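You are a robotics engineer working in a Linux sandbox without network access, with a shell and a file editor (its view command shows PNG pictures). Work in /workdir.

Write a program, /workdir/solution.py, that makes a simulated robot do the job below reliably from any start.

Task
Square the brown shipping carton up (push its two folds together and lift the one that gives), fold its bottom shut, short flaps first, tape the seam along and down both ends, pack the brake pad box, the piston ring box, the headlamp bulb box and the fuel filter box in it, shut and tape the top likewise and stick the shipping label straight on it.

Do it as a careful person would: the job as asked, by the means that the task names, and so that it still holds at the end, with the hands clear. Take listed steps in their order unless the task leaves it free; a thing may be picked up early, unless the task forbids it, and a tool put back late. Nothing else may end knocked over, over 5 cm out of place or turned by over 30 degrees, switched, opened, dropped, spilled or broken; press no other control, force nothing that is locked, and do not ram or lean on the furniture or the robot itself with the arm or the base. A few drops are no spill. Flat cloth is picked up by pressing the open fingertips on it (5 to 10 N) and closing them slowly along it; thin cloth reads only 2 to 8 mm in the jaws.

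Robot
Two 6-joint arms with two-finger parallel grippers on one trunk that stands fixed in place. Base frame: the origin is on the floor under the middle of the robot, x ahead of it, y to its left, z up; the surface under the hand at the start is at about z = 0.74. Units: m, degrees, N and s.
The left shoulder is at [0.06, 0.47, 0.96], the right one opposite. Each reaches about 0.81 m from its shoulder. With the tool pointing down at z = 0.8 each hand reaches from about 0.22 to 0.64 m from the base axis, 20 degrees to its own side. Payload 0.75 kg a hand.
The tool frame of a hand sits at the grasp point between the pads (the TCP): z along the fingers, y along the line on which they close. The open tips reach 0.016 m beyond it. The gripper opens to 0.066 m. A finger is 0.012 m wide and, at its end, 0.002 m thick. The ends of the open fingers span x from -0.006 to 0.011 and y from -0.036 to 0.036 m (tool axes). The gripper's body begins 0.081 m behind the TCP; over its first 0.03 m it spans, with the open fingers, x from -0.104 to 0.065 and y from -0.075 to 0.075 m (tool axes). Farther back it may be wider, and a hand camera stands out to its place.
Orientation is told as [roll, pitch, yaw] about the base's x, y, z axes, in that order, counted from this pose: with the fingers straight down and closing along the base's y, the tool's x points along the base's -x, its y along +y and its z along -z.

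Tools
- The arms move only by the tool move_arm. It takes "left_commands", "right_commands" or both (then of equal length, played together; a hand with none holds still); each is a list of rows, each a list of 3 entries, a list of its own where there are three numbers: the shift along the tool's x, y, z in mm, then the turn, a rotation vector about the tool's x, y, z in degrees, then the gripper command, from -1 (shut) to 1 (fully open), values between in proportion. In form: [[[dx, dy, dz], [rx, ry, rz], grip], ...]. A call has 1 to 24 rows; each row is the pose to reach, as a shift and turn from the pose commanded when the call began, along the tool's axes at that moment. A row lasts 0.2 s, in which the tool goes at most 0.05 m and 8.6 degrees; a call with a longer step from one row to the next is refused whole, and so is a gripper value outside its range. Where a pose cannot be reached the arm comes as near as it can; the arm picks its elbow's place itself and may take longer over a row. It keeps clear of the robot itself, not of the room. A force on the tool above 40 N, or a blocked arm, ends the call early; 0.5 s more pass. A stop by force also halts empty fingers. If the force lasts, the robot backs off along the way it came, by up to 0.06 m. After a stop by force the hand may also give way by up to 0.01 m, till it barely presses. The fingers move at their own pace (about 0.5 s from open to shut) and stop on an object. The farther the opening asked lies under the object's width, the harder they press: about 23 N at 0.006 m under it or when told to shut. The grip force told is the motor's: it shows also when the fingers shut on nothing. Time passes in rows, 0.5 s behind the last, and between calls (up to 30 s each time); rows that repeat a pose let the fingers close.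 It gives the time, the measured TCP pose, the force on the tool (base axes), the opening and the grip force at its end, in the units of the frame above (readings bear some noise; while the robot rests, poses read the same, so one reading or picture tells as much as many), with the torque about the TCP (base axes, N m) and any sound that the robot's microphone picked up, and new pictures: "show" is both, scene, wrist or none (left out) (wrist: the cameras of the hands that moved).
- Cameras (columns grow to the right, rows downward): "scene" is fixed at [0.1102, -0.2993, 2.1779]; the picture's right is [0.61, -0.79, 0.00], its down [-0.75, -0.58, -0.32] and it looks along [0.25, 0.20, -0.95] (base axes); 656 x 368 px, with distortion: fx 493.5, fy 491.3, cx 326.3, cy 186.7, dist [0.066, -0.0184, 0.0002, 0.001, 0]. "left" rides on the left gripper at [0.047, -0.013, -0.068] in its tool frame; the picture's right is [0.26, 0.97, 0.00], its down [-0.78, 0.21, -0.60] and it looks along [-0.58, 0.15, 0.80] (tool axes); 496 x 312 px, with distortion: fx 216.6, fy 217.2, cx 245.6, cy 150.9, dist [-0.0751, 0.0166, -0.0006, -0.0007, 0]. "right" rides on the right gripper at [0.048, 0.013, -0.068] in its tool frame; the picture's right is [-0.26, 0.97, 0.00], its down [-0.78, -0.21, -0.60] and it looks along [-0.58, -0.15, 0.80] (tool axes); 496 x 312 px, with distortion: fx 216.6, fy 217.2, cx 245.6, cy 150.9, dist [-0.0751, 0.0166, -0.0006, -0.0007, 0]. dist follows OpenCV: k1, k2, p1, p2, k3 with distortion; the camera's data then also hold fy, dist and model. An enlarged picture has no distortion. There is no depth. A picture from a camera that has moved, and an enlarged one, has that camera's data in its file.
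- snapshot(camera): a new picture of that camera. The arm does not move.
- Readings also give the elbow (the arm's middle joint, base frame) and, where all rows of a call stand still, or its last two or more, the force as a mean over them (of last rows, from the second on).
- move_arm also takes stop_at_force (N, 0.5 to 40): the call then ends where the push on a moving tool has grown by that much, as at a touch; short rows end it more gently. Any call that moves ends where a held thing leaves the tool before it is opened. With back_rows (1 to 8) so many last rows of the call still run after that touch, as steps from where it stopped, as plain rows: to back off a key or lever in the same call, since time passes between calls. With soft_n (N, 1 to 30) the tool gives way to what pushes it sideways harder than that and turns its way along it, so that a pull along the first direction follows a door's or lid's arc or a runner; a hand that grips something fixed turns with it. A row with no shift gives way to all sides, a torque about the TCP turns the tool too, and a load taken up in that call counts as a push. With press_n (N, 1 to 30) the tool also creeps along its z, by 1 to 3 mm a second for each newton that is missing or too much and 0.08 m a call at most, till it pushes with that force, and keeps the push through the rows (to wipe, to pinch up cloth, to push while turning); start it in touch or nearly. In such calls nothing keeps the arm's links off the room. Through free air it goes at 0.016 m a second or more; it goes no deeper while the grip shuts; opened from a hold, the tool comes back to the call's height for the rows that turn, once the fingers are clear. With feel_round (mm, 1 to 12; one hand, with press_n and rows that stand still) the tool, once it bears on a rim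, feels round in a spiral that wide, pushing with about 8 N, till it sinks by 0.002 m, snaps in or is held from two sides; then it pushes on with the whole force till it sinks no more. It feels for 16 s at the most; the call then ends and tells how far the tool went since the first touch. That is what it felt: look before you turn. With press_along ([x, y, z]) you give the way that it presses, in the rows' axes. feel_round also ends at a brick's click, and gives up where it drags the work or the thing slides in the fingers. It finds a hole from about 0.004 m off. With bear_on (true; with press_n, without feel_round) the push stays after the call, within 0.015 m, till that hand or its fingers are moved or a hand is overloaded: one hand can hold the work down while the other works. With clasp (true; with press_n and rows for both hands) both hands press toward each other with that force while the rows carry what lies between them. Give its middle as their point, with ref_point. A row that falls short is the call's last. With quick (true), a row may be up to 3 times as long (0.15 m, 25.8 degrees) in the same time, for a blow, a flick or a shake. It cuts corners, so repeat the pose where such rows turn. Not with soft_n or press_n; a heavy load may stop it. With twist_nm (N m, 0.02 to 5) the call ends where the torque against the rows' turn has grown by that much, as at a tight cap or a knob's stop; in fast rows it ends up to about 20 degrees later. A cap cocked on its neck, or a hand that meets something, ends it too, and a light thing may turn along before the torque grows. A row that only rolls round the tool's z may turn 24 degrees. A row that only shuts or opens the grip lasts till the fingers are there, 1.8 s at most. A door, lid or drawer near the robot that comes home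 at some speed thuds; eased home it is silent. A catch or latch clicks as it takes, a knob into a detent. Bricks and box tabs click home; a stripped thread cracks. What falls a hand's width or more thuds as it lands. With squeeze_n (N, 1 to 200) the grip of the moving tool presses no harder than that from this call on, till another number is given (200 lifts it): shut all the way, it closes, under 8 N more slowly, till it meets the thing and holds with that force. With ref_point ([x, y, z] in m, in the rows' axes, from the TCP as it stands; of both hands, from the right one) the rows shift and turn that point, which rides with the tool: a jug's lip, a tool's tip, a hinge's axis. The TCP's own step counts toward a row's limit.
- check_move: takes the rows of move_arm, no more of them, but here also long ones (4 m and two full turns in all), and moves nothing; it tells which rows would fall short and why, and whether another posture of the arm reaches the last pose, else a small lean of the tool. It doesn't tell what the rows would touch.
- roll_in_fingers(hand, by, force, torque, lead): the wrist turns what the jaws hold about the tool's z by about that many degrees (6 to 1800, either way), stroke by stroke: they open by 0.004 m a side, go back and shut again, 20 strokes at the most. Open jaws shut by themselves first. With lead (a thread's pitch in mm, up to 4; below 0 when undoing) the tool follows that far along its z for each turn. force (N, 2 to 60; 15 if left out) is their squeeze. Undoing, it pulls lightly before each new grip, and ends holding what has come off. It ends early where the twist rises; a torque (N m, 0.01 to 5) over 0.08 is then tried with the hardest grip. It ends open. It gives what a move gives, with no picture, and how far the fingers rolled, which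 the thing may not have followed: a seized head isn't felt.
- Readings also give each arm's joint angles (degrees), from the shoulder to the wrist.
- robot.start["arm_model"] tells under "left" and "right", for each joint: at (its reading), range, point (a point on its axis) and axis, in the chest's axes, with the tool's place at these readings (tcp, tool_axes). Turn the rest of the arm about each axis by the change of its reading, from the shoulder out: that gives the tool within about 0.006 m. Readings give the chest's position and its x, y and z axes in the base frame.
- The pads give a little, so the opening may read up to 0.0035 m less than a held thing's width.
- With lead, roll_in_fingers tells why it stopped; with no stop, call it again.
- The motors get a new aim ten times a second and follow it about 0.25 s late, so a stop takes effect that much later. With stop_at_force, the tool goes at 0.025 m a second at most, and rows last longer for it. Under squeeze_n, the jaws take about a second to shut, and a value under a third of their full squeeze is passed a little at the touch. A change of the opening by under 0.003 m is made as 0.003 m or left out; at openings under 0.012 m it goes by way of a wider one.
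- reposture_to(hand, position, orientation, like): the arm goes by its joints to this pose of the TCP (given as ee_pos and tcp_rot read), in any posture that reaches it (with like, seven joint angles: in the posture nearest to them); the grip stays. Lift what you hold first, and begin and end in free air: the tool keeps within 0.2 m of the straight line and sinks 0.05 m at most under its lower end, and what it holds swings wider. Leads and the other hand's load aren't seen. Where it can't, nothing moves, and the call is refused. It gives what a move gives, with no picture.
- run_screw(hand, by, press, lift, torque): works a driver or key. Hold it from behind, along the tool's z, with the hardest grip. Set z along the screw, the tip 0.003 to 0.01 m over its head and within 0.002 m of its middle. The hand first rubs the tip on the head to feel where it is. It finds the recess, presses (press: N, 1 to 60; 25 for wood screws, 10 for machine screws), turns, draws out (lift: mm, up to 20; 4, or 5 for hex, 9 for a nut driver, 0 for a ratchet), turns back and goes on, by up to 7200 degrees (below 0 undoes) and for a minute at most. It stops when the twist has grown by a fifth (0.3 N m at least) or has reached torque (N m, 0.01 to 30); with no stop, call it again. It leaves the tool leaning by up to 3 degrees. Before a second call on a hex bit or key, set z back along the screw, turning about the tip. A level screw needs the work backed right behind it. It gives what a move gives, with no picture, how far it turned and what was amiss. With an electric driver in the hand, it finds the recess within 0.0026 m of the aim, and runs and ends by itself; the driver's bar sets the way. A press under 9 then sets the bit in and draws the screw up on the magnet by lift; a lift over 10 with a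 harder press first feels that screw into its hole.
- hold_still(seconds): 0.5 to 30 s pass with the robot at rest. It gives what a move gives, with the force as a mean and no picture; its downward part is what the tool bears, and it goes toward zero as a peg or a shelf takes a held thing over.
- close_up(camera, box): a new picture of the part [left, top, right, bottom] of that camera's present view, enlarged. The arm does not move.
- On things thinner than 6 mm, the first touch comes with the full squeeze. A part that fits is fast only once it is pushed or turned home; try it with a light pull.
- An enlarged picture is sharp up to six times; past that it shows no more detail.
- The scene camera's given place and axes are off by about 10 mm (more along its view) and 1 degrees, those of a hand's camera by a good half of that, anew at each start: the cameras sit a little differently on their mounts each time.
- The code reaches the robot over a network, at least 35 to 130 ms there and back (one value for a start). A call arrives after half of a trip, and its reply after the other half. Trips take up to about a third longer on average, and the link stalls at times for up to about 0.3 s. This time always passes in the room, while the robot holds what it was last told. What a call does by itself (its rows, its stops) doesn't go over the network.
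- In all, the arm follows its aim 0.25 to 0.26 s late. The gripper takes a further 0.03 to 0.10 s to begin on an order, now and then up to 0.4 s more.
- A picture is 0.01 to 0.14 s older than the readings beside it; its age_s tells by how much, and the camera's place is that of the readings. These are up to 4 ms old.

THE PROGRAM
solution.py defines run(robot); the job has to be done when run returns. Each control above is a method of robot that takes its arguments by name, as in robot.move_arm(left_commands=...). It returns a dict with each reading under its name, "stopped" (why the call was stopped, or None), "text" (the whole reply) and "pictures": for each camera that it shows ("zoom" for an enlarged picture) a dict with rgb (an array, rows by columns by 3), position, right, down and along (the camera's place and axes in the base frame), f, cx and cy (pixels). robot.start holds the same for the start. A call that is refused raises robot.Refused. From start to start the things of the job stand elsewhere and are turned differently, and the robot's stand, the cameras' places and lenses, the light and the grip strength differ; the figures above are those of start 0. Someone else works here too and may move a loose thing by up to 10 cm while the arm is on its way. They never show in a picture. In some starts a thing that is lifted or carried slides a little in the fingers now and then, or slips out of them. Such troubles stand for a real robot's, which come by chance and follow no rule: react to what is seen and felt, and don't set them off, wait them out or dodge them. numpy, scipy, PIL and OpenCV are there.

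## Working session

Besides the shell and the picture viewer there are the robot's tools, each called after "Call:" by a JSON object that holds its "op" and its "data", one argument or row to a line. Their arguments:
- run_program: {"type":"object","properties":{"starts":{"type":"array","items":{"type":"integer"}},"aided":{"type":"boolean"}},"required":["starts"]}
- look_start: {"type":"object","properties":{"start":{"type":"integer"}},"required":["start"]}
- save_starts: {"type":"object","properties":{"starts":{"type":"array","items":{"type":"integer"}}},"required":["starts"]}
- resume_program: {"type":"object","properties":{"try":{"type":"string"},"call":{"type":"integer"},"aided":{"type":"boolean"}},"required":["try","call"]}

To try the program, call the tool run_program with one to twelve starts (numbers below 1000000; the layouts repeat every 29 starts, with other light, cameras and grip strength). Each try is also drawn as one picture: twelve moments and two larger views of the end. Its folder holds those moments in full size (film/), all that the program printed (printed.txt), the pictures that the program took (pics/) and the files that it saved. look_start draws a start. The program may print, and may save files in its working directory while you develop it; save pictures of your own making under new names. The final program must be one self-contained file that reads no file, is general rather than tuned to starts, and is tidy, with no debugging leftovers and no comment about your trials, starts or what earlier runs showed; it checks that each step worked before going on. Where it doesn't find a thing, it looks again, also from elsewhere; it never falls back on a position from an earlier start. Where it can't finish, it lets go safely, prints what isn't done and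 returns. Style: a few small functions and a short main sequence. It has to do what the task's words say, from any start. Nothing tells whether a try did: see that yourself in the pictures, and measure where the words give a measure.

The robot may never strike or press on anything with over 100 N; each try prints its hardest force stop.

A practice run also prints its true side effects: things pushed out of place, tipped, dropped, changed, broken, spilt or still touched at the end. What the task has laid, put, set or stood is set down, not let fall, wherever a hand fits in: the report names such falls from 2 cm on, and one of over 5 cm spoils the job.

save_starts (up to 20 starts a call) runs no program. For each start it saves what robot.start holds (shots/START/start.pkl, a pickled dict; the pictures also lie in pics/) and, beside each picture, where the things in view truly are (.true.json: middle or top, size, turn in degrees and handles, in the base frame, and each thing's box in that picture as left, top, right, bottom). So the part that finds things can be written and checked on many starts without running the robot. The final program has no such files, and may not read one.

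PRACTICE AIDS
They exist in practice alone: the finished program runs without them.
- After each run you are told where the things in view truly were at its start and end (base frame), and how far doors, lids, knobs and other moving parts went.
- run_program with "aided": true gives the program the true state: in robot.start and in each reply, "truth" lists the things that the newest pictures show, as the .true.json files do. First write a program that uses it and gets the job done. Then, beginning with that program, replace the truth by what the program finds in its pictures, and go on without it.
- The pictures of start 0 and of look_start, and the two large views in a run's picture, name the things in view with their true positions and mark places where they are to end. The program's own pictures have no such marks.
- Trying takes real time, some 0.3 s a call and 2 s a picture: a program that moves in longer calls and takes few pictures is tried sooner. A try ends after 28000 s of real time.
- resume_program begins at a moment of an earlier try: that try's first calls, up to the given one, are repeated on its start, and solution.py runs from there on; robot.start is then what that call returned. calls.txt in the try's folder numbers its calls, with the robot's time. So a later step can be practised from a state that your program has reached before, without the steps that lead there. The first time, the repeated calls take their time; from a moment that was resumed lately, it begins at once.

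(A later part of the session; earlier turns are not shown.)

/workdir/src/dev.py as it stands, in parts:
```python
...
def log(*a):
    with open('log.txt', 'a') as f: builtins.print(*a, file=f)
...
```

Call:
{"op": "run_program", "data": {
  "starts": [56,34,68,80,71,73,86,58,59,62],
  "aided": true
}}

```text
start 56: the program ran to its end; ended at 1578 s after 968 calls; force stops 9, the hardest at 48 N; side effects: none; picture: runs/151_start56/film.png
truly, at the start (base frame, m): brake pad box middle [0.511, -0.202, 0.764], turned -38.0 degrees; brown shipping carton inside top [0.438, 0.194, 0.828], turned -90.0 degrees; piston ring box middle [0.455, -0.285, 0.76], turned -31.0 degrees; headlamp bulb box middle [0.635, -0.287, 0.769], turned -33.0 degrees; fuel filter box middle [0.578, -0.37, 0.768], turned -36.0 degrees; shipping label middle [0.605, 0.572, 0.824], turned -90.0 degrees; brown shipping carton left bottom flap middle [0.392, 0.23, 0.749], turned to 0.0 degrees (shut 90.0, open 0.0); brown shipping carton front bottom flap middle [0.388, 0.195, 0.742], turned to 0.0 degrees (shut 90.0, open 0.0); brown shipping carton left wall middle [0.482, 0.229, 0.749], turned to 2.0 degrees (shut 90.0, open 0.0); brown shipping carton back bottom flap middle [0.387, 0.025, 0.752], turned to 0.0 degrees (shut 90.0, open 0.0); brown shipping carton back wall middle [0.481, 0.024, 0.752], turned to 178.0 degrees (shut 90.0, open 0.0); brown shipping carton left top flap middle [0.572, 0.229, 0.749], turned to 0.0 degrees (shut 90.0, open 0.0); brown shipping carton front top flap middle [0.576, 0.194, 0.742], turned to 0.0 degrees (shut 90.0, open 0.0); red tape gun middle [0.543, 0.426, 0.778], turned 0.0 degrees; spares board middle [0.553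, -0.292, 0.75], turned -124.0 degrees; brown shipping carton back top flap middle [0.575, 0.024, 0.752], turned to 0.0 degrees (shut 90.0, open 0.0)
truly, at the end (base frame, m): brown shipping carton middle [0.499, 0.005, 0.792], turned -128.0 degrees; brake pad box middle [0.481, 0.028, 0.761], turned 52.0 degrees; piston ring box middle [0.435, 0.056, 0.756], turned 52.0 degrees; headlamp bulb box middle [0.477, 0.012, 0.795], turned 52.0 degrees; fuel filter box middle [0.428, 0.061, 0.789], turned -34.0 degrees; shipping label middle [0.605, 0.572, 0.824], turned -90.0 degrees; brown shipping carton back top flap middle [0.345, 0.119, 0.882], turned to -24.8 degrees (shut 90.0, open 0.0)
truly, parts that move: brown shipping carton left bottom flap turns from 90 (shut) to 0 (open) degrees: 0 at the start, 0 to 152.1 on the way, 89.7 at the end; brown shipping carton front bottom flap turns from 90 (shut) to 0 (open) degrees: 0 at the start, -46.2 to 90.3 on the way, 90 at the end; brown shipping carton left wall turns from 90 (shut) to 0 (open) degrees: 2 at the start, 2 to 134.2 on the way, 88 at the end; brown shipping carton back bottom flap turns from 90 (shut) to 0 (open) degrees: 0 at the start, -44.1 to 90.3 on the way, 90 at the end; brown shipping carton back wall turns from 90 (shut) to 0 (open) degrees: 178 at the start, 45.8 to 178 on the way, 92 at the end; brown shipping carton left top flap turns from 90 (shut) to 0 (open) degrees: 0 at the start, -0.1 to 149.5 on the way, 90.9 at the end; brown shipping carton front top flap turns from 90 (shut) to 0 (open) degrees: 0 at the start, -45 to 4.1 on the way, -23.5 at the end; brown shipping carton back top flap turns from 90 (shut) to 0 (open) degrees: 0 at the start, -46.4 to 1.6 on the way, -24.8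 at the end

start 34: the program ran to its end; ended at 1488 s after 971 calls; force stops 0; side effects: none; picture: runs/151_start34/film.png
truly, at the start (base frame, m): brake pad box middle [0.373, -0.493, 0.764], turned 89.0 degrees; brown shipping carton inside top [0.421, 0.065, 0.828], turned -85.0 degrees; piston ring box middle [0.473, -0.488, 0.76], turned 96.0 degrees; headlamp bulb box middle [0.365, -0.343, 0.769], turned 94.0 degrees; fuel filter box middle [0.465, -0.338, 0.768], turned 91.0 degrees; shipping label middle [0.499, 0.465, 0.824], turned -87.0 degrees; brown shipping carton left bottom flap middle [0.373, 0.096, 0.749], turned to 0.0 degrees (shut 90.0, open 0.0); brown shipping carton front bottom flap middle [0.372, 0.061, 0.742], turned to 0.0 degrees (shut 90.0, open 0.0); brown shipping carton back bottom flap middle [0.386, -0.109, 0.752], turned to 0.0 degrees (shut 90.0, open 0.0); brown shipping carton left wall middle [0.463, 0.103, 0.749], turned to 2.0 degrees (shut 90.0, open 0.0); spares board middle [0.418, -0.406, 0.75], turned 3.0 degrees; brown shipping carton back wall middle [0.48, -0.101, 0.752], turned to 178.0 degrees (shut 90.0, open 0.0); brown shipping carton left top flap middle [0.552, 0.111, 0.749], turned to 0.0 degrees (shut 90.0, open 0.0); brown shipping carton front top flap middle [0.559, 0.076, 0.742], turned to 0.0 degrees (shut 90.0, open 0.0); red tape gun middle [0.445, 0.315, 0.778], turned 3.0 degrees; brown shipping carton back top flap middle [0.573, -0.093, 0.752], turned to 0.0 degrees (shut 90.0, open 0.0)
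truly, at the end (base frame, m): brown shipping carton middle [0.435, -0.049, 0.792], turned -137.0 degrees; shipping label middle [0.35, 0.041, 0.846], turned 133.0 degrees; brown shipping carton front top flap middle [0.406, -0.017, 0.843], turned to 90.2 degrees (shut 90.0, open 0.0); brown shipping carton left top flap middle [0.433, 0.065, 0.839], turned to 90.5 degrees (shut 90.0, open 0.0); brown shipping carton back top flap middle [0.342, 0.043, 0.843], turned to 90.2 degrees (shut 90.0, open 0.0); carton leaflet middle [0.761, -0.027, 0.873], turned -80.0 degrees; brown shipping carton left wall middle [0.463, 0.095, 0.792], turned to 87.9 degrees (shut 90.0, open 0.0); brown shipping carton right top flap middle [0.315, -0.04, 0.839], turned to 90.3 degrees (shut 90.0, open 0.0); brown shipping carton back wall middle [0.313, 0.074, 0.792], turned to 92.1 degrees (shut 90.0, open 0.0); red tape gun middle [0.453, 0.314, 0.778], turned 5.0 degrees; brown shipping carton right wall middle [0.284, -0.07, 0.792], turned to 87.9 degrees (shut 90.0, open 0.0); spares board middle [0.418, -0.406, 0.75], turned 3.0 degrees; tape board middle [0.443, 0.38, 0.75], turned -87.0 degrees; label feeder middle [0.525, 0.466, 0.786], turned -87.0 degrees
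truly, parts that move: brown shipping carton left bottom flap turns from 90 (shut) to 0 (open) degrees: 0 at the start, 0 to 152.1 on the way, 89.8 at the end; brown shipping carton front bottom flap turns from 90 (shut) to 0 (open) degrees: 0 at the start, -39.8 to 90.3 on the way, 90 at the end; brown shipping carton back bottom flap turns from 90 (shut) to 0 (open) degrees: 0 at the start, -48 to 90.3 on the way, 90 at the end; brown shipping carton left wall turns from 90 (shut) to 0 (open) degrees: 2 at the start, 2 to 135 on the way, 87.9 at the end; brown shipping carton back wall turns from 90 (shut) to 0 (open) degrees: 178 at the start, 45 to 178 on the way, 92.1 at the end; brown shipping carton left top flap turns from 90 (shut) to 0 (open) degrees: 0 at the start, 0 to 152 on the way, 90.5 at the end; brown shipping carton front top flap turns from 90 (shut) to 0 (open) degrees: 0 at the start, -45.9 to 90.3 on the way, 90.2 at the end; brown shipping carton back top flap turns from 90 (shut) to 0 (open) degrees: 0 at the start, -44.4 to 90.3 on the way, 90.2 at the end

start 68: the program ran to its end; ended at 1476 s after 954 calls; force stops 0; side effects: none; picture: runs/151_start68/film.png
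truly, at the start (base frame, m): brake pad box middle [0.42, -0.368, 0.764], turned -95.0 degrees; brown shipping carton inside top [0.367, 0.023, 0.828], turned -86.0 degrees; piston ring box middle [0.32, -0.366, 0.76], turned -88.0 degrees; headlamp bulb box middle [0.417, -0.518, 0.769], turned -90.0 degrees; fuel filter box middle [0.317, -0.516, 0.768], turned -93.0 degrees; shipping label middle [0.504, 0.408, 0.824], turned -92.0 degrees; brown shipping carton left bottom flap middle [0.319, 0.055, 0.749], turned to 0.0 degrees (shut 90.0, open 0.0); brown shipping carton left wall middle [0.409, 0.062, 0.749], turned to 2.0 degrees (shut 90.0, open 0.0); brown shipping carton front bottom flap middle [0.318, 0.02, 0.742], turned to 0.0 degrees (shut 90.0, open 0.0); brown shipping carton left top flap middle [0.499, 0.068, 0.749], turned to 0.0 degrees (shut 90.0, open 0.0); brown shipping carton front top flap middle [0.505, 0.033, 0.742], turned to 0.0 degrees (shut 90.0, open 0.0); brown shipping carton back bottom flap middle [0.33, -0.149, 0.752], turned to 0.0 degrees (shut 90.0, open 0.0); brown shipping carton back wall middle [0.423, -0.143, 0.752], turned to 178.0 degrees (shut 90.0, open 0.0); spares board middle [0.368, -0.452, 0.75], turned 179.0 degrees; red tape gun middle [0.438, 0.263, 0.778], turned -2.0 degrees; brown shipping carton right wall middle [0.426, -0.178, 0.745], turned to 2.0 degrees (shut 90.0, open 0.0)
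truly, at the end (base frame, m): brown shipping carton middle [0.436, -0.051, 0.792], turned -137.0 degrees; shipping label middle [0.352, 0.038, 0.846], turned 134.0 degrees; brown shipping carton front top flap middle [0.406, -0.02, 0.843], turned to 90.2 degrees (shut 90.0, open 0.0); brown shipping carton left top flap middle [0.432, 0.063, 0.839], turned to 90.1 degrees (shut 90.0, open 0.0); brown shipping carton right top flap middle [0.316, -0.043, 0.839], turned to 90.0 degrees (shut 90.0, open 0.0); brown shipping carton back top flap middle [0.342, 0.039, 0.843], turned to 90.1 degrees (shut 90.0, open 0.0); brown shipping carton left wall middle [0.463, 0.094, 0.792], turned to 87.8 degrees (shut 90.0, open 0.0); brown shipping carton right wall middle [0.286, -0.074, 0.792], turned to 87.8 degrees (shut 90.0, open 0.0); brown shipping carton back wall middle [0.312, 0.071, 0.792], turned to 92.2 degrees (shut 90.0, open 0.0); red tape gun middle [0.443, 0.26, 0.778], turned -3.0 degrees; carton leaflet middle [0.768, -0.016, 0.873], turned -95.0 degrees; tape board middle [0.441, 0.328, 0.75], turned -92.0 degrees; label feeder middle [0.53, 0.407, 0.786], turned -92.0 degrees
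truly, parts that move: brown shipping carton left bottom flap turns from 90 (shut) to 0 (open) degrees: 0 at the start, 0 to 152.1 on the way, 89.8 at the end; brown shipping carton left wall turns from 90 (shut) to 0 (open) degrees: 2 at the start, 2 to 135 on the way, 87.8 at the end; brown shipping carton front bottom flap turns from 90 (shut) to 0 (open) degrees: 0 at the start, -46 to 90.3 on the way, 90 at the end; brown shipping carton left top flap turns from 90 (shut) to 0 (open) degrees: 0 at the start, 0 to 151.8 on the way, 90.1 at the end; brown shipping carton front top flap turns from 90 (shut) to 0 (open) degrees: 0 at the start, -46.1 to 90.3 on the way, 90.2 at the end; brown shipping carton back bottom flap turns from 90 (shut) to 0 (open) degrees: 0 at the start, -44.9 to 90.3 on the way, 90 at the end; brown shipping carton back wall turns from 90 (shut) to 0 (open) degrees: 178 at the start, 45 to 178 on the way, 92.2 at the end; brown shipping carton right wall turns from 90 (shut) to 0 (open) degrees: 2 at the start, 2 to 135 on the way, 87.8 at the end

start 80: the program ran to its end; ended at 1491 s after 959 calls; force stops 0; side effects: none; picture: runs/151_start80/film.png
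truly, at the start (base frame, m): brake pad box middle [0.324, -0.377, 0.764], turned 86.0 degrees; brown shipping carton inside top [0.361, 0.194, 0.828], turned -95.0 degrees; piston ring box middle [0.424, -0.377, 0.76], turned 93.0 degrees; headlamp bulb box middle [0.324, -0.227, 0.769], turned 91.0 degrees; fuel filter box middle [0.424, -0.227, 0.768], turned 88.0 degrees; shipping label middle [0.518, 0.573, 0.824], turned -91.0 degrees; brown shipping carton left bottom flap middle [0.319, 0.233, 0.749], turned to 0.0 degrees (shut 90.0, open 0.0); brown shipping carton left wall middle [0.408, 0.225, 0.749], turned to 2.0 degrees (shut 90.0, open 0.0); brown shipping carton front bottom flap middle [0.312, 0.198, 0.742], turned to 0.0 degrees (shut 90.0, open 0.0); brown shipping carton left top flap middle [0.498, 0.217, 0.749], turned to 0.0 degrees (shut 90.0, open 0.0); brown shipping carton front top flap middle [0.499, 0.181, 0.742], turned to 0.0 degrees (shut 90.0, open 0.0); brown shipping carton back bottom flap middle [0.296, 0.029, 0.752], turned to 0.0 degrees (shut 90.0, open 0.0); brown shipping carton back wall middle [0.39, 0.02, 0.752], turned to 178.0 degrees (shut 90.0, open 0.0); red tape gun middle [0.455, 0.427, 0.778], turned -1.0 degrees; brown shipping carton back top flap middle [0.483, 0.012, 0.752], turned to 0.0 degrees (shut 90.0, open 0.0); tape board middle [0.457, 0.492, 0.75], turned -91.0 degrees
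truly, at the end (base frame, m): brown shipping carton middle [0.441, -0.041, 0.792], turned -138.0 degrees; shipping label middle [0.352, 0.056, 0.846], turned 132.0 degrees; brown shipping carton front top flap middle [0.412, -0.008, 0.843], turned to 90.2 degrees (shut 90.0, open 0.0); brown shipping carton left top flap middle [0.441, 0.073, 0.839], turned to 90.3 degrees (shut 90.0, open 0.0); brown shipping carton back top flap middle [0.35, 0.052, 0.843], turned to 90.1 degrees (shut 90.0, open 0.0); brown shipping carton right top flap middle [0.321, -0.029, 0.839], turned to 90.2 degrees (shut 90.0, open 0.0); brown shipping carton left wall middle [0.472, 0.103, 0.792], turned to 87.8 degrees (shut 90.0, open 0.0); brown shipping carton right wall middle [0.29, -0.059, 0.792], turned to 87.8 degrees (shut 90.0, open 0.0); brown shipping carton back wall middle [0.321, 0.085, 0.792], turned to 92.2 degrees (shut 90.0, open 0.0); brown shipping carton back bottom flap middle [0.35, 0.052, 0.742], turned to 90.0 degrees (shut 90.0, open 0.0); carton leaflet middle [0.768, 0.001, 0.873], turned -76.0 degrees; spares board middle [0.374, -0.292, 0.75], turned 0.0 degrees
truly, parts that move: brown shipping carton left bottom flap turns from 90 (shut) to 0 (open) degrees: 0 at the start, 0 to 152.5 on the way, 89.8 at the end; brown shipping carton left wall turns from 90 (shut) to 0 (open) degrees: 2 at the start, 2 to 135 on the way, 87.8 at the end; brown shipping carton front bottom flap turns from 90 (shut) to 0 (open) degrees: 0 at the start, -42.8 to 90.3 on the way, 90 at the end; brown shipping carton left top flap turns from 90 (shut) to 0 (open) degrees: 0 at the start, 0 to 151.9 on the way, 90.3 at the end; brown shipping carton front top flap turns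 from 90 (shut) to 0 (open) degrees: 0 at the start, -46.4 to 90.3 on the way, 90.2 at the end; brown shipping carton back bottom flap turns from 90 (shut) to 0 (open) degrees: 0 at the start, -47.5 to 90.3 on the way, 90 at the end; brown shipping carton back wall turns from 90 (shut) to 0 (open) degrees: 178 at the start, 45 to 178 on the way, 92.2 at the end; brown shipping carton back top flap turns from 90 (shut) to 0 (open) degrees: 0 at the start, -48.3 to 90.3 on the way, 90.1 at the end

start 71: the program ran to its end; ended at 858 s after 511 calls; force stops 0; side effects: none; picture: runs/151_start71/film.png
truly, at the start (base frame, m): brown shipping carton middle [0.403, -0.017, 0.742], turned -90.0 degrees; brake pad box middle [0.389, -0.589, 0.764], turned 86.0 degrees; brown shipping carton inside top [0.358, -0.017, 0.828], turned -90.0 degrees; piston ring box middle [0.489, -0.589, 0.76], turned 93.0 degrees; headlamp bulb box middle [0.39, -0.439, 0.769], turned 91.0 degrees; fuel filter box middle [0.49, -0.439, 0.768], turned 88.0 degrees; shipping label middle [0.499, 0.373, 0.824], turned -90.0 degrees; brown shipping carton left bottom flap middle [0.313, 0.018, 0.749], turned to 0.0 degrees (shut 90.0, open 0.0); brown shipping carton left wall middle [0.403, 0.018, 0.749], turned to 2.0 degrees (shut 90.0, open 0.0); brown shipping carton front bottom flap middle [0.309, -0.017, 0.742], turned to 0.0 degrees (shut 90.0, open 0.0); brown shipping carton left top flap middle [0.493, 0.018, 0.749], turned to 0.0 degrees (shut 90.0, open 0.0); brown shipping carton front top flap middle [0.497, -0.017, 0.742], turned to 0.0 degrees (shut 90.0, open 0.0); red tape gun middle [0.438, 0.226, 0.778], turned 0.0 degrees; spares board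 middle [0.44, -0.504, 0.75], turned 0.0 degrees; brown shipping carton right bottom flap middle [0.313, -0.222, 0.745], turned to -0.0 degrees (shut 90.0, open 0.0); brown shipping carton right wall middle [0.403, -0.222, 0.745], turned to 2.0 degrees (shut 90.0, open 0.0)
truly, at the end (base frame, m): brown shipping carton middle [0.406, -0.094, 0.792], turned -141.0 degrees; brake pad box middle [0.389, -0.589, 0.764], turned 86.0 degrees; piston ring box middle [0.489, -0.589, 0.76], turned 93.0 degrees; headlamp bulb box middle [0.39, -0.439, 0.769], turned 91.0 degrees; fuel filter box middle [0.49, -0.439, 0.768], turned 88.0 degrees; shipping label middle [0.499, 0.373, 0.824], turned -90.0 degrees; brown shipping carton front top flap middle [0.417, -0.109, 0.882], turned to -25.3 degrees (shut 90.0, open 0.0); brown shipping carton right top flap middle [0.255, -0.105, 0.882], turned to 0.7 degrees (shut 90.0, open 0.0); brown shipping carton left top flap middle [0.444, 0.048, 0.882], turned to -0.0 degrees (shut 90.0, open 0.0); brown shipping carton back top flap middle [0.281, 0.051, 0.883], turned to -24.7 degrees (shut 90.0, open 0.0); brown shipping carton right wall middle [0.254, -0.105, 0.793], turned to 87.8 degrees (shut 90.0, open 0.0); brown shipping carton front bottom flap middle [0.379, -0.061, 0.742], turned to 89.9 degrees (shut 90.0, open 0.0); brown shipping carton left wall middle [0.444, 0.048, 0.793], turned to 87.8 degrees (shut 90.0, open 0.0); brown shipping carton back wall middle [0.292, 0.037, 0.793], turned to 92.2 degrees (shut 90.0, open 0.0); brown shipping carton left bottom flap middle [0.411, 0.019, 0.746], turned to 89.7 degrees (shut 90.0, open 0.0); brown shipping carton back bottom flap middle [0.319, 0.003, 0.742],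 turned to 89.9 degrees (shut 90.0, open 0.0)
truly, parts that move: brown shipping carton left bottom flap turns from 90 (shut) to 0 (open) degrees: 0 at the start, 0 to 152.3 on the way, 89.7 at the end; brown shipping carton left wall turns from 90 (shut) to 0 (open) degrees: 2 at the start, 2 to 135 on the way, 87.8 at the end; brown shipping carton front bottom flap turns from 90 (shut) to 0 (open) degrees: 0 at the start, -44.8 to 90.3 on the way, 89.9 at the end; brown shipping carton left top flap turns from 90 (shut) to 0 (open) degrees: 0 at the start, 0 to 0 on the way, -0 at the end; brown shipping carton front top flap turns from 90 (shut) to 0 (open) degrees: 0 at the start, -46.7 to 2.8 on the way, -25.3 at the end; brown shipping carton right bottom flap turns from 90 (shut) to 0 (open) degrees: -0 at the start, -6 to 151.7 on the way, 89.7 at the end; brown shipping carton right wall turns from 90 (shut) to 0 (open) degrees: 2 at the start, 2 to 135 on the way, 87.8 at the end; brown shipping carton back bottom flap turns from 90 (shut) to 0 (open) degrees: 0 at the start, -46 to 90.3 on the way, 89.9 at the end

start 73: the program ran to its end; ended at 1596 s after 1026 calls; force stops 0; side effects: none; picture: runs/151_start73/film.png
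truly, at the start (base frame, m): brake pad box middle [0.449, -0.461, 0.764], turned -91.0 degrees; brown shipping carton inside top [0.301, -0.066, 0.828], turned -87.0 degrees; piston ring box middle [0.349, -0.467, 0.76], turned -84.0 degrees; headlamp bulb box middle [0.458, -0.611, 0.769], turned -86.0 degrees; fuel filter box middle [0.358, -0.617, 0.768], turned -89.0 degrees; shipping label middle [0.468, 0.368, 0.824], turned -87.0 degrees; brown shipping carton left bottom flap middle [0.254, -0.033, 0.749], turned to 0.0 degrees (shut 90.0, open 0.0); brown shipping carton left wall middle [0.344, -0.029, 0.749], turned to 2.0 degrees (shut 90.0, open 0.0); brown shipping carton front bottom flap middle [0.252, -0.069, 0.742], turned to 0.0 degrees (shut 90.0, open 0.0); brown shipping carton left top flap middle [0.434, -0.025, 0.749], turned to 0.0 degrees (shut 90.0, open 0.0); brown shipping carton front top flap middle [0.439, -0.06, 0.742], turned to 0.0 degrees (shut 90.0, open 0.0); brown shipping carton back bottom flap middle [0.26, -0.238, 0.752], turned to 0.0 degrees (shut 90.0, open 0.0); brown shipping carton back wall middle [0.354, -0.234, 0.752], turned to 178.0 degrees (shut 90.0, open 0.0); brown shipping carton right wall middle [0.355, -0.269, 0.745], turned to 2.0 degrees (shut 90.0, open 0.0); brown shipping carton back top flap middle [0.447, -0.229, 0.752], turned to 0.0 degrees (shut 90.0, open 0.0); spares board middle [0.404, -0.549, 0.75], turned -177.0 degrees
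truly, at the end (base frame, m): brown shipping carton middle [0.403, -0.109, 0.792], turned -145.0 degrees; shipping label middle [0.334, -0.009, 0.845], turned 124.0 degrees; brown shipping carton front top flap middle [0.379, -0.073, 0.843], turned to 90.2 degrees (shut 90.0, open 0.0); brown shipping carton left top flap middle [0.417, 0.004, 0.839], turned to 90.5 degrees (shut 90.0, open 0.0); carton leaflet middle [0.71, -0.137, 0.873], turned -79.0 degrees; brown shipping carton back top flap middle [0.324, -0.005, 0.843], turned to 90.2 degrees (shut 90.0, open 0.0); brown shipping carton left wall middle [0.452, 0.03, 0.792], turned to 87.8 degrees (shut 90.0, open 0.0); brown shipping carton right top flap middle [0.286, -0.083, 0.839], turned to 90.1 degrees (shut 90.0, open 0.0); brown shipping carton back wall middle [0.3, 0.03, 0.792], turned to 92.2 degrees (shut 90.0, open 0.0); red tape gun middle [0.418, 0.214, 0.778], turned 4.0 degrees; brown shipping carton right wall middle [0.251, -0.108, 0.792], turned to 87.8 degrees (shut 90.0, open 0.0); brown shipping carton right bottom flap middle [0.286, -0.083, 0.745], turned to 89.7 degrees (shut 90.0, open 0.0); tape board middle [0.413, 0.283, 0.75], turned -87.0 degrees; label feeder middle [0.494, 0.369, 0.786], turned -87.0 degrees
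truly, parts that move: brown shipping carton left bottom flap turns from 90 (shut) to 0 (open) degrees: 0 at the start, 0 to 152 on the way, 89.8 at the end; brown shipping carton left wall turns from 90 (shut) to 0 (open) degrees: 2 at the start, 2 to 135 on the way, 87.8 at the end; brown shipping carton front bottom flap turns from 90 (shut) to 0 (open) degrees: 0 at the start, -46.7 to 90.3 on the way, 90 at the end; brown shipping carton left top flap turns from 90 (shut) to 0 (open) degrees: 0 at the start, 0 to 152.1 on the way, 90.5 at the end; brown shipping carton front top flap turns from 90 (shut) to 0 (open) degrees: 0 at the start, -45.8 to 90.3 on the way, 90.2 at the end; brown shipping carton back bottom flap turns from 90 (shut) to 0 (open) degrees: 0 at the start, -43.5 to 90.3 on the way, 90 at the end; brown shipping carton back wall turns from 90 (shut) to 0 (open) degrees: 178 at the start, 45 to 178 on the way, 92.2 at the end; brown shipping carton right wall turns from 90 (shut) to 0 (open) degrees: 2 at the start, 2 to 135 on the way, 87.8 at the end

start 86: the program ran to its end; ended at 1162 s after 721 calls; force stops 4, the hardest at 47 N; side effects: none; picture: runs/151_start86/film.png
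truly, at the start (base frame, m): brake pad box middle [0.443, -0.271, 0.764], turned 13.0 degrees; brown shipping carton inside top [0.452, 0.163, 0.828], turned -98.0 degrees; piston ring box middle [0.472, -0.367, 0.76], turned 20.0 degrees; headlamp bulb box middle [0.587, -0.227, 0.769], turned 18.0 degrees; fuel filter box middle [0.616, -0.323, 0.768], turned 15.0 degrees; shipping label middle [0.605, 0.556, 0.824], turned -95.0 degrees; brown shipping carton left bottom flap middle [0.412, 0.205, 0.749], turned to 0.0 degrees (shut 90.0, open 0.0); brown shipping carton front bottom flap middle [0.403, 0.171, 0.742], turned to 0.0 degrees (shut 90.0, open 0.0); brown shipping carton left wall middle [0.501, 0.192, 0.749], turned to 2.0 degrees (shut 90.0, open 0.0); brown shipping carton back bottom flap middle [0.378, 0.003, 0.752], turned to 0.0 degrees (shut 90.0, open 0.0); brown shipping carton back wall middle [0.471, -0.011, 0.752], turned to 178.0 degrees (shut 90.0, open 0.0); brown shipping carton left top flap middle [0.59, 0.178, 0.749], turned to 0.0 degrees (shut 90.0, open 0.0); brown shipping carton front top flap middle [0.589, 0.143, 0.742], turned to 0.0 degrees (shut 90.0, open 0.0); red tape gun middle [0.532, 0.415, 0.778], turned -5.0 degrees; brown shipping carton back top flap middle [0.564, -0.025, 0.752], turned to 0.0 degrees (shut 90.0, open 0.0); spares board middle [0.539, -0.294, 0.75], turned -73.0 degrees
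truly, at the end (base frame, m): brown shipping carton middle [0.477, -0.022, 0.792], turned -133.0 degrees; brake pad box middle [0.444, 0.009, 0.762], turned 49.0 degrees; brown shipping carton inside top [0.414, 0.037, 0.748], turned -133.0 degrees; piston ring box middle [0.474, -0.358, 0.76], turned 15.0 degrees; headlamp bulb box middle [0.587, -0.228, 0.769], turned 18.0 degrees; fuel filter box middle [0.616, -0.324, 0.768], turned 15.0 degrees; shipping label middle [0.605, 0.556, 0.824], turned -95.0 degrees; spares board middle [0.539, -0.295, 0.75], turned -73.0 degrees; brown shipping carton right top flap middle [0.33, -0.054, 0.883], turned to 1.2 degrees (shut 90.0, open 0.0); brown shipping carton front top flap middle [0.491, -0.034, 0.882], turned to -24.0 degrees (shut 90.0, open 0.0); brown shipping carton right wall middle [0.329, -0.054, 0.793], turned to 88.1 degrees (shut 90.0, open 0.0); brown shipping carton back top flap middle [0.334, 0.104, 0.883], turned to -23.6 degrees (shut 90.0, open 0.0); brown shipping carton right bottom flap middle [0.358, -0.022, 0.746], turned to 89.7 degrees (shut 90.0, open 0.0); brown shipping carton left top flap middle [0.495, 0.124, 0.883], turned to 0.0 degrees (shut 90.0, open 0.0); brown shipping carton front bottom flap middle [0.446, 0.007, 0.742], turned to 89.8 degrees (shut 90.0, open 0.0); laundry basket middle [0.565, -0.695, 0.782], turned -90.0 degrees
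truly, parts that move: brown shipping carton left bottom flap turns from 90 (shut) to 0 (open) degrees: 0 at the start, 0 to 152.8 on the way, 89.7 at the end; brown shipping carton front bottom flap turns from 90 (shut) to 0 (open) degrees: 0 at the start, -45.6 to 90.4 on the way, 89.8 at the end; brown shipping carton left wall turns from 90 (shut) to 0 (open) degrees: 2 at the start, 2 to 135 on the way, 88.1 at the end; brown shipping carton back bottom flap turns from 90 (shut) to 0 (open) degrees: 0 at the start, -46.1 to 90.4 on the way, 90 at the end; brown shipping carton back wall turns from 90 (shut) to 0 (open) degrees: 178 at the start, 45 to 178 on the way, 91.9 at the end; brown shipping carton left top flap turns from 90 (shut) to 0 (open) degrees: 0 at the start, 0 to 0.3 on the way, 0 at the end; brown shipping carton front top flap turns from 90 (shut) to 0 (open) degrees: 0 at the start, -46.2 to 3.7 on the way, -24 at the end; brown shipping carton back top flap turns from 90 (shut) to 0 (open) degrees: 0 at the start, -45.4 to 3.4 on the way, -23.6 at the end

start 58: the program ran to its end; ended at 1618 s after 1045 calls; force stops 0; side effects: none; picture: runs/151_start58/film.png
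truly, at the start (base frame, m): brake pad box middle [0.385, -0.308, 0.764], turned -11.0 degrees; brown shipping carton inside top [0.425, 0.125, 0.828], turned -90.0 degrees; piston ring box middle [0.372, -0.407, 0.76], turned -4.0 degrees; headlamp bulb box middle [0.534, -0.327, 0.769], turned -6.0 degrees; fuel filter box middle [0.521, -0.426, 0.768], turned -9.0 degrees; shipping label middle [0.555, 0.522, 0.824], turned -90.0 degrees; brown shipping carton back bottom flap middle [0.376, -0.045, 0.752], turned to 0.0 degrees (shut 90.0, open 0.0); brown shipping carton back wall middle [0.47, -0.045, 0.752], turned to 178.0 degrees (shut 90.0, open 0.0); brown shipping carton left bottom flap middle [0.38, 0.16, 0.749], turned to 0.0 degrees (shut 90.0, open 0.0); brown shipping carton front bottom flap middle [0.376, 0.125, 0.742], turned to 0.0 degrees (shut 90.0, open 0.0); brown shipping carton back top flap middle [0.564, -0.045, 0.752], turned to 0.0 degrees (shut 90.0, open 0.0); brown shipping carton left wall middle [0.47, 0.16, 0.749], turned to 2.0 degrees (shut 90.0, open 0.0); spares board middle [0.463, -0.368, 0.75], turned -97.0 degrees; brown shipping carton left top flap middle [0.56, 0.16, 0.749], turned to 0.0 degrees (shut 90.0, open 0.0); brown shipping carton front top flap middle [0.564, 0.125, 0.742], turned to 0.0 degrees (shut 90.0, open 0.0)
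truly, at the end (base frame, m): brown shipping carton middle [0.439, -0.051, 0.792], turned -136.0 degrees; shipping label middle [0.349, 0.04, 0.846], turned 134.0 degrees; brown shipping carton front top flap middle [0.409, -0.02, 0.843], turned to 90.2 degrees (shut 90.0, open 0.0); brown shipping carton left top flap middle [0.434, 0.062, 0.839], turned to 90.4 degrees (shut 90.0, open 0.0); brown shipping carton back top flap middle [0.344, 0.038, 0.843], turned to 90.2 degrees (shut 90.0, open 0.0); brown shipping carton left wall middle [0.464, 0.093, 0.792], turned to 87.8 degrees (shut 90.0, open 0.0); brown shipping carton right top flap middle [0.319, -0.045, 0.839], turned to 90.4 degrees (shut 90.0, open 0.0); brown shipping carton back wall middle [0.314, 0.069, 0.792], turned to 92.2 degrees (shut 90.0, open 0.0); spares board middle [0.463, -0.368, 0.75], turned -97.0 degrees; brown shipping carton right wall middle [0.289, -0.076, 0.792], turned to 87.8 degrees (shut 90.0, open 0.0); carton leaflet middle [0.82, 0.03, 0.873], turned -90.0 degrees; brown shipping carton back bottom flap middle [0.344, 0.038, 0.742], turned to 90.0 degrees (shut 90.0, open 0.0); red tape gun middle [0.497, 0.374, 0.778], turned 2.0 degrees; tape board middle [0.495, 0.44, 0.75], turned -90.0 degrees
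truly, parts that move: brown shipping carton back bottom flap turns from 90 (shut) to 0 (open) degrees: 0 at the start, -43.7 to 90.3 on the way, 90 at the end; brown shipping carton back wall turns from 90 (shut) to 0 (open) degrees: 178 at the start, 45 to 178 on the way, 92.2 at the end; brown shipping carton left bottom flap turns from 90 (shut) to 0 (open) degrees: 0 at the start, 0 to 152.2 on the way, 89.8 at the end; brown shipping carton front bottom flap turns from 90 (shut) to 0 (open) degrees: 0 at the start, -45.8 to 90.3 on the way, 90 at the end; brown shipping carton back top flap turns from 90 (shut) to 0 (open) degrees: 0 at the start, -45.7 to 90.3 on the way, 90.2 at the end; brown shipping carton left wall turns from 90 (shut) to 0 (open) degrees: 2 at the start, 2 to 135 on the way, 87.8 at the end; brown shipping carton left top flap turns from 90 (shut) to 0 (open) degrees: 0 at the start, 0 to 151.9 on the way, 90.4 at the end; brown shipping carton front top flap turns from 90 (shut) to 0 (open) degrees: 0 at the start, -46.1 to 90.3 on the way, 90.2 at the end

start 59: the program ran to its end; ended at 1523 s after 986 calls; force stops 0; side effects: none; picture: runs/151_start59/film.png
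truly, at the start (base frame, m): brake pad box middle [0.54, -0.304, 0.764], turned -94.0 degrees; brown shipping carton inside top [0.365, 0.11, 0.828], turned -99.0 degrees; piston ring box middle [0.44, -0.305, 0.76], turned -87.0 degrees; headlamp bulb box middle [0.541, -0.454, 0.769], turned -89.0 degrees; fuel filter box middle [0.441, -0.455, 0.768], turned -92.0 degrees; shipping label middle [0.498, 0.51, 0.824], turned -89.0 degrees; brown shipping carton left bottom flap middle [0.325, 0.152, 0.749], turned to 0.0 degrees (shut 90.0, open 0.0); brown shipping carton front bottom flap middle [0.316, 0.118, 0.742], turned to 0.0 degrees (shut 90.0, open 0.0); brown shipping carton left wall middle [0.414, 0.138, 0.749], turned to 2.0 degrees (shut 90.0, open 0.0); brown shipping carton back wall middle [0.383, -0.064, 0.752], turned to 178.0 degrees (shut 90.0, open 0.0); brown shipping carton back bottom flap middle [0.291, -0.05, 0.752], turned to 0.0 degrees (shut 90.0, open 0.0); brown shipping carton back top flap middle [0.476, -0.078, 0.752], turned to 0.0 degrees (shut 90.0, open 0.0); brown shipping carton left top flap middle [0.503, 0.125, 0.749], turned to 0.0 degrees (shut 90.0, open 0.0); brown shipping carton front top flap middle [0.502, 0.09, 0.742], turned to 0.0 degrees (shut 90.0, open 0.0); spares board middle [0.491, -0.389, 0.75], turned -180.0 degrees; red tape gun middle [0.438, 0.363, 0.778], turned 1.0 degrees
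truly, at the end (base frame, m): brown shipping carton middle [0.436, -0.046, 0.792], turned -137.0 degrees; shipping label middle [0.498, 0.51, 0.824], turned -89.0 degrees; brown shipping carton left wall middle [0.464, 0.099, 0.792], turned to 87.8 degrees (shut 90.0, open 0.0); brown shipping carton left top flap middle [0.434, 0.068, 0.839], turned to 90.7 degrees (shut 90.0, open 0.0); spares board middle [0.491, -0.39, 0.75], turned -180.0 degrees; red tape gun middle [0.441, 0.362, 0.778], turned 3.0 degrees; brown shipping carton front top flap middle [0.407, -0.014, 0.843], turned to 90.3 degrees (shut 90.0, open 0.0); brown shipping carton back top flap middle [0.343, 0.045, 0.843], turned to 89.7 degrees (shut 90.0, open 0.0); brown shipping carton right wall middle [0.286, -0.067, 0.792], turned to 87.8 degrees (shut 90.0, open 0.0); brown shipping carton right top flap middle [0.316, -0.037, 0.839], turned to 90.4 degrees (shut 90.0, open 0.0); carton leaflet middle [0.795, 0.061, 0.873], turned -100.0 degrees; brown shipping carton back wall middle [0.313, 0.077, 0.792], turned to 92.2 degrees (shut 90.0, open 0.0); tape board middle [0.439, 0.427, 0.75], turned -89.0 degrees; label feeder middle [0.524, 0.51, 0.786], turned -89.0 degrees
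truly, parts that move: brown shipping carton left bottom flap turns from 90 (shut) to 0 (open) degrees: 0 at the start, 0 to 151.9 on the way, 89.8 at the end; brown shipping carton front bottom flap turns from 90 (shut) to 0 (open) degrees: 0 at the start, -46.1 to 90.4 on the way, 90 at the end; brown shipping carton left wall turns from 90 (shut) to 0 (open) degrees: 2 at the start, 2 to 135 on the way, 87.8 at the end; brown shipping carton back wall turns from 90 (shut) to 0 (open) degrees: 178 at the start, 45 to 178 on the way, 92.2 at the end; brown shipping carton back bottom flap turns from 90 (shut) to 0 (open) degrees: 0 at the start, -41.8 to 90.3 on the way, 90 at the end; brown shipping carton back top flap turns from 90 (shut) to 0 (open) degrees: 0 at the start, -45.7 to 90.3 on the way, 89.7 at the end; brown shipping carton left top flap turns from 90 (shut) to 0 (open) degrees: 0 at the start, 0 to 151.5 on the way, 90.7 at the end; brown shipping carton front top flap turns from 90 (shut) to 0 (open) degrees: 0 at the start, -45.6 to 90.3 on the way, 90.3 at the end

start 62: the program ran to its end; ended at 19 s after 11 calls; force stops 0; side effects: none; picture: runs/151_start62/film.png
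truly, at the start (base frame, m): brake pad box middle [0.564, -0.405, 0.764], turned -174.0 degrees; brown shipping carton inside top [0.375, 0.075, 0.828], turned -90.0 degrees; piston ring box middle [0.546, -0.307, 0.76], turned -167.0 degrees; headlamp bulb box middle [0.416, -0.431, 0.769], turned -169.0 degrees; fuel filter box middle [0.398, -0.333, 0.768], turned -172.0 degrees; shipping label middle [0.505, 0.472, 0.824], turned -90.0 degrees; brown shipping carton left bottom flap middle [0.33, 0.11, 0.749], turned to 0.0 degrees (shut 90.0, open 0.0); brown shipping carton front bottom flap middle [0.326, 0.075, 0.742], turned to 0.0 degrees (shut 90.0, open 0.0); brown shipping carton left wall middle [0.42, 0.11, 0.749], turned to 2.0 degrees (shut 90.0, open 0.0); brown shipping carton back bottom flap middle [0.326, -0.095, 0.752], turned to 0.0 degrees (shut 90.0, open 0.0); brown shipping carton back wall middle [0.42, -0.095, 0.752], turned to 178.0 degrees (shut 90.0, open 0.0); spares board middle [0.471, -0.371, 0.75], turned 100.0 degrees; brown shipping carton back top flap middle [0.514, -0.095, 0.752], turned to 0.0 degrees (shut 90.0, open 0.0); brown shipping carton left top flap middle [0.51, 0.11, 0.749], turned to 0.0 degrees (shut 90.0, open 0.0); brown shipping carton front top flap middle [0.514, 0.075, 0.742], turned to 0.0 degrees (shut 90.0, open 0.0); red tape gun middle [0.443, 0.326, 0.778], turned 0.0 degrees
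truly, at the end (base frame, m): brake pad box middle [0.564, -0.405, 0.764], turned -174.0 degrees; brown shipping carton inside top [0.375, 0.075, 0.828], turned -90.0 degrees; piston ring box middle [0.546, -0.307, 0.76], turned -167.0 degrees; headlamp bulb box middle [0.416, -0.431, 0.769], turned -169.0 degrees; fuel filter box middle [0.398, -0.333, 0.768], turned -172.0 degrees; shipping label middle [0.505, 0.472, 0.824], turned -90.0 degrees; brown shipping carton back wall middle [0.42, -0.095, 0.752], turned to 178.0 degrees (shut 90.0, open 0.0); brown shipping carton right wall middle [0.42, -0.13, 0.745], turned to 2.0 degrees (shut 90.0, open 0.0); brown shipping carton back bottom flap middle [0.326, -0.095, 0.752], turned to 0.0 degrees (shut 90.0, open 0.0); brown shipping carton right bottom flap middle [0.33, -0.13, 0.745], turned to -0.0 degrees (shut 90.0, open 0.0); brown shipping carton back top flap middle [0.514, -0.095, 0.752], turned to 0.0 degrees (shut 90.0, open 0.0); brown shipping carton right top flap middle [0.51, -0.13, 0.745], turned to -0.0 degrees (shut 90.0, open 0.0); brown shipping carton front bottom flap middle [0.326, 0.075, 0.742], turned to 0.0 degrees (shut 90.0, open 0.0); spares board middle [0.471, -0.371, 0.75], turned 100.0 degrees; brown shipping carton left wall middle [0.42, 0.11, 0.749], turned to 2.0 degrees (shut 90.0, open 0.0); brown shipping carton front top flap middle [0.514, 0.075, 0.742], turned to 0.0 degrees (shut 90.0, open 0.0)
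truly, parts that move: brown shipping carton left bottom flap turns from 90 (shut) to 0 (open) degrees: 0 at the start, 0 to 0 on the way, 0 at the end; brown shipping carton front bottom flap turns from 90 (shut) to 0 (open) degrees: 0 at the start, 0 to 0 on the way, 0 at the end; brown shipping carton left wall turns from 90 (shut) to 0 (open) degrees: 2 at the start, 2 to 2 on the way, 2 at the end; brown shipping carton back bottom flap turns from 90 (shut) to 0 (open) degrees: 0 at the start, 0 to 0 on the way, 0 at the end; brown shipping carton back wall turns from 90 (shut) to 0 (open) degrees: 178 at the start, 178 to 178 on the way, 178 at the end; brown shipping carton back top flap turns from 90 (shut) to 0 (open) degrees: 0 at the start, 0 to 0 on the way, 0 at the end; brown shipping carton left top flap turns from 90 (shut) to 0 (open) degrees: 0 at the start, 0 to 0 on the way, 0 at the end; brown shipping carton front top flap turns from 90 (shut) to 0 (open) degrees: 0 at the start, 0 to 0 on the way, 0 at the end
```

```bash
cd /workdir; cat > brief.sh <<'EOF'
#!/bin/bash
# brief.sh RUN [START...] : only the noteworthy lines
r=$1; shift
for d in runs/${r}_start*; do s=${d##*start}; [ $# -gt 0 ] && [[ ! " $* " =~ " $s " ]] && continue
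echo "# $s"; awk '/^==/{h=$2" "$3; next} /Trouble|FAILED|NOT FOUND|BARE|!!|REFUSED|NOTE|Traceback|Error|labelled|ASIDE|File/{if(h){print "  ["h"]"; h=""} print}' $d/log.txt | sed -e 's/ fl \[0 0 0 0\]//; s/; the commanded pose is now the measured one//; s/Trouble in trying to/T:/; s/  */ /g; s/\[ /[/g' | cut -c1-${W:-150} | head -${N:-30}; done
EOF
chmod +x brief.sh; ./brief.sh 151
```

```text
# 34
 [12 put_label_on]
 labelled False LABEL [396 247 31] yaw -40 tilt 0
 labelled True LABEL [2 37 53] yaw 0 tilt 0
# 56
 [1 square_up]
T: square the carton up: the folds did not give
T: square the carton up: the folds did not give
T: square the carton up: the folds did not give
T: square the carton up: the folds did not give
T: square the carton up: the folds did not give
 [9 pack]
 NOTE 713 the right forearm leant on something, up to 11 N | stopped in row 1 (right hand): the force on the tool passed its limit at 40 N (the readin
T: pack the headlamp bulb box: stopped in row 1 (right hand): the force on the tool passed its limit at 40 N (the readings are from after the stop)
 [10 fold_short_flaps]
 NOTE 882 stopped in row 3 (right hand): the force on the tool passed its limit at 44 N (the readings are from after the stop)
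 NOTE 883 stopped in row 16 (right hand): the force on the tool passed its limit at 40 N (the readings are from after the stop)
T: fold the short flaps: stopped in row 16 (right hand): the force on the tool passed its limit at 40 N (the readings are from after the stop)
 NOTE 908 stopped in row 3 (right hand): the force on the tool passed its limit at 47 N (the readings are from after the stop)
 NOTE 909 stopped in row 17 (right hand): the force on the tool passed its limit at 40 N (the readings are from after the stop)
T: fold the short flaps: stopped in row 17 (right hand): the force on the tool passed its limit at 40 N (the readings are from after the stop)
 NOTE 934 stopped in row 3 (right hand): the force on the tool passed its limit at 48 N (the readings are from after the stop)
 NOTE 935 stopped in row 16 (right hand): the force on the tool passed its limit at 40 N (the readings are from after the stop)
T: fold the short flaps: stopped in row 16 (right hand): the force on the tool passed its limit at 40 N (the readings are from after the stop)
 NOTE 959 stopped in row 3 (right hand): the force on the tool passed its limit at 47 N (the readings are from after the stop)
 NOTE 960 stopped in row 17 (right hand): the force on the tool passed its limit at 42 N (the readings are from after the stop)
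T: fold the short flaps: stopped in row 17 (right hand): the force on the tool passed its limit at 42 N (the readings are from after the stop)
FAILED could not fold the short flaps
# 58
 [11 shut_and_tape]
T: shut and tape the carton: the tape did not take
 [12 put_label_on]
 labelled False LABEL [478 249 31] yaw -43 tilt 0
 labelled True LABEL [2 42 53] yaw 0 tilt 0
# 59
 [5 shut_and_tape]
 BARE tape [46 46 45 44 43 46] [50 47 1] [56 60 59 60 60 59] [53 46 54]
 [12 put_label_on]
 labelled True LABEL [427 277 31] yaw -42 tilt 0
# 62
 [0 survey]
 11 carton NOT FOUND [8, 1, 3]
FAILED the carton was not found
# 68
 [12 put_label_on]
 labelled False LABEL [364 201 31] yaw -45 tilt 0
 labelled True LABEL [3 36 53] yaw 1 tilt 0
# 71
 [3 spread]
 113 (0.342,-0.032) az 41 sh 75 fl [0 1 2 -1] m 43 !! TRUE (0.346,-0.025) az 41 sh 75 fl [-1 1 -1 0]
 [8 spread]
 489 (0.346,-0.032) az 38 sh 91 based fl [1 1 -13 -25] m 43 !! TRUE (0.349,-0.028) az 38 sh 92 based fl [1 0 -25 -25]
FAILED could not put the carton in place with its long flaps spread
# 73
 [5 shut_and_tape]
T: hold the long flaps shut: a long flap is not down
 [9 pack]
 625 headlamp bulb box NOT FOUND [0]
T: pack the headlamp bulb box: the headlamp bulb box was not found
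 [12 put_label_on]
 labelled False LABEL [326 267 31] yaw -32 tilt 0
 labelled True LABEL [3 35 52] yaw -1 tilt 0
# 80
 [1 square_up]
T: square the carton up: the folds did not give
 [7 stand_up]
 467 (0.383,-0.034) az 67 sh 91 based fl [2 0 3 -11] m 16 !! TRUE (0.381,-0.048) az 69 sh 92 based tilt 8.7 z 0.827 fl [-1 0 -2 1]
 [8 spread]
 470 (0.373,-0.039) az 71 sh 92 based fl [-1 -12 1 -12] m 36 !! TRUE (0.370,-0.038) az 70 sh 92 based tilt 5.5 z 0.805 fl [-1 0 -1 1]
 [12 put_label_on]
 labelled False LABEL [463 321 31] yaw -42 tilt 0
 labelled True LABEL [1 45 53] yaw 0 tilt 0
# 86
 [1 square_up]
 NOTE 91 stopped in row 3 (left hand): the force on the tool passed its limit at 40 N (the readings are from after the stop)
T: square the carton up: a fingertip slipped off its fold
 NOTE 112 stopped in row 3 (left hand): the force on the tool passed its limit at 41 N (the readings are from after the stop)
T: square the carton up: a fingertip slipped off its fold
 NOTE 130 stopped in row 5 (left hand): the force on the tool passed its limit at 47 N (the readings are from after the stop)
 NOTE 132 stopped in row 5 (left hand): the force on the tool passed its limit at 41 N (the readings are from after the stop)
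 [5 shut_and_tape]
 held [2 -5 -11] ASIDE-16 f5 [3 -2 -18] ASIDE-16 f7 [2 6 -6] f5 [-1 2 -2] f3
 [9 pack]
T: pack the piston ring box: it does not keep its place
T: pack the piston ring box: it does not keep its place
 NOTE 693 stopped in row 3 (right hand): the force on the tool changed by as much as was asked; the commanded pose now lies on the row's line, as far 
T: pack the piston ring box: stopped in row 3 (right hand): the force on the tool changed by as much as was asked; the commanded pose now lies on the 
 713 piston ring box NOT FOUND [2]
T: pack the piston ring box: the piston ring box was not found
FAILED could not pack the piston ring box
```

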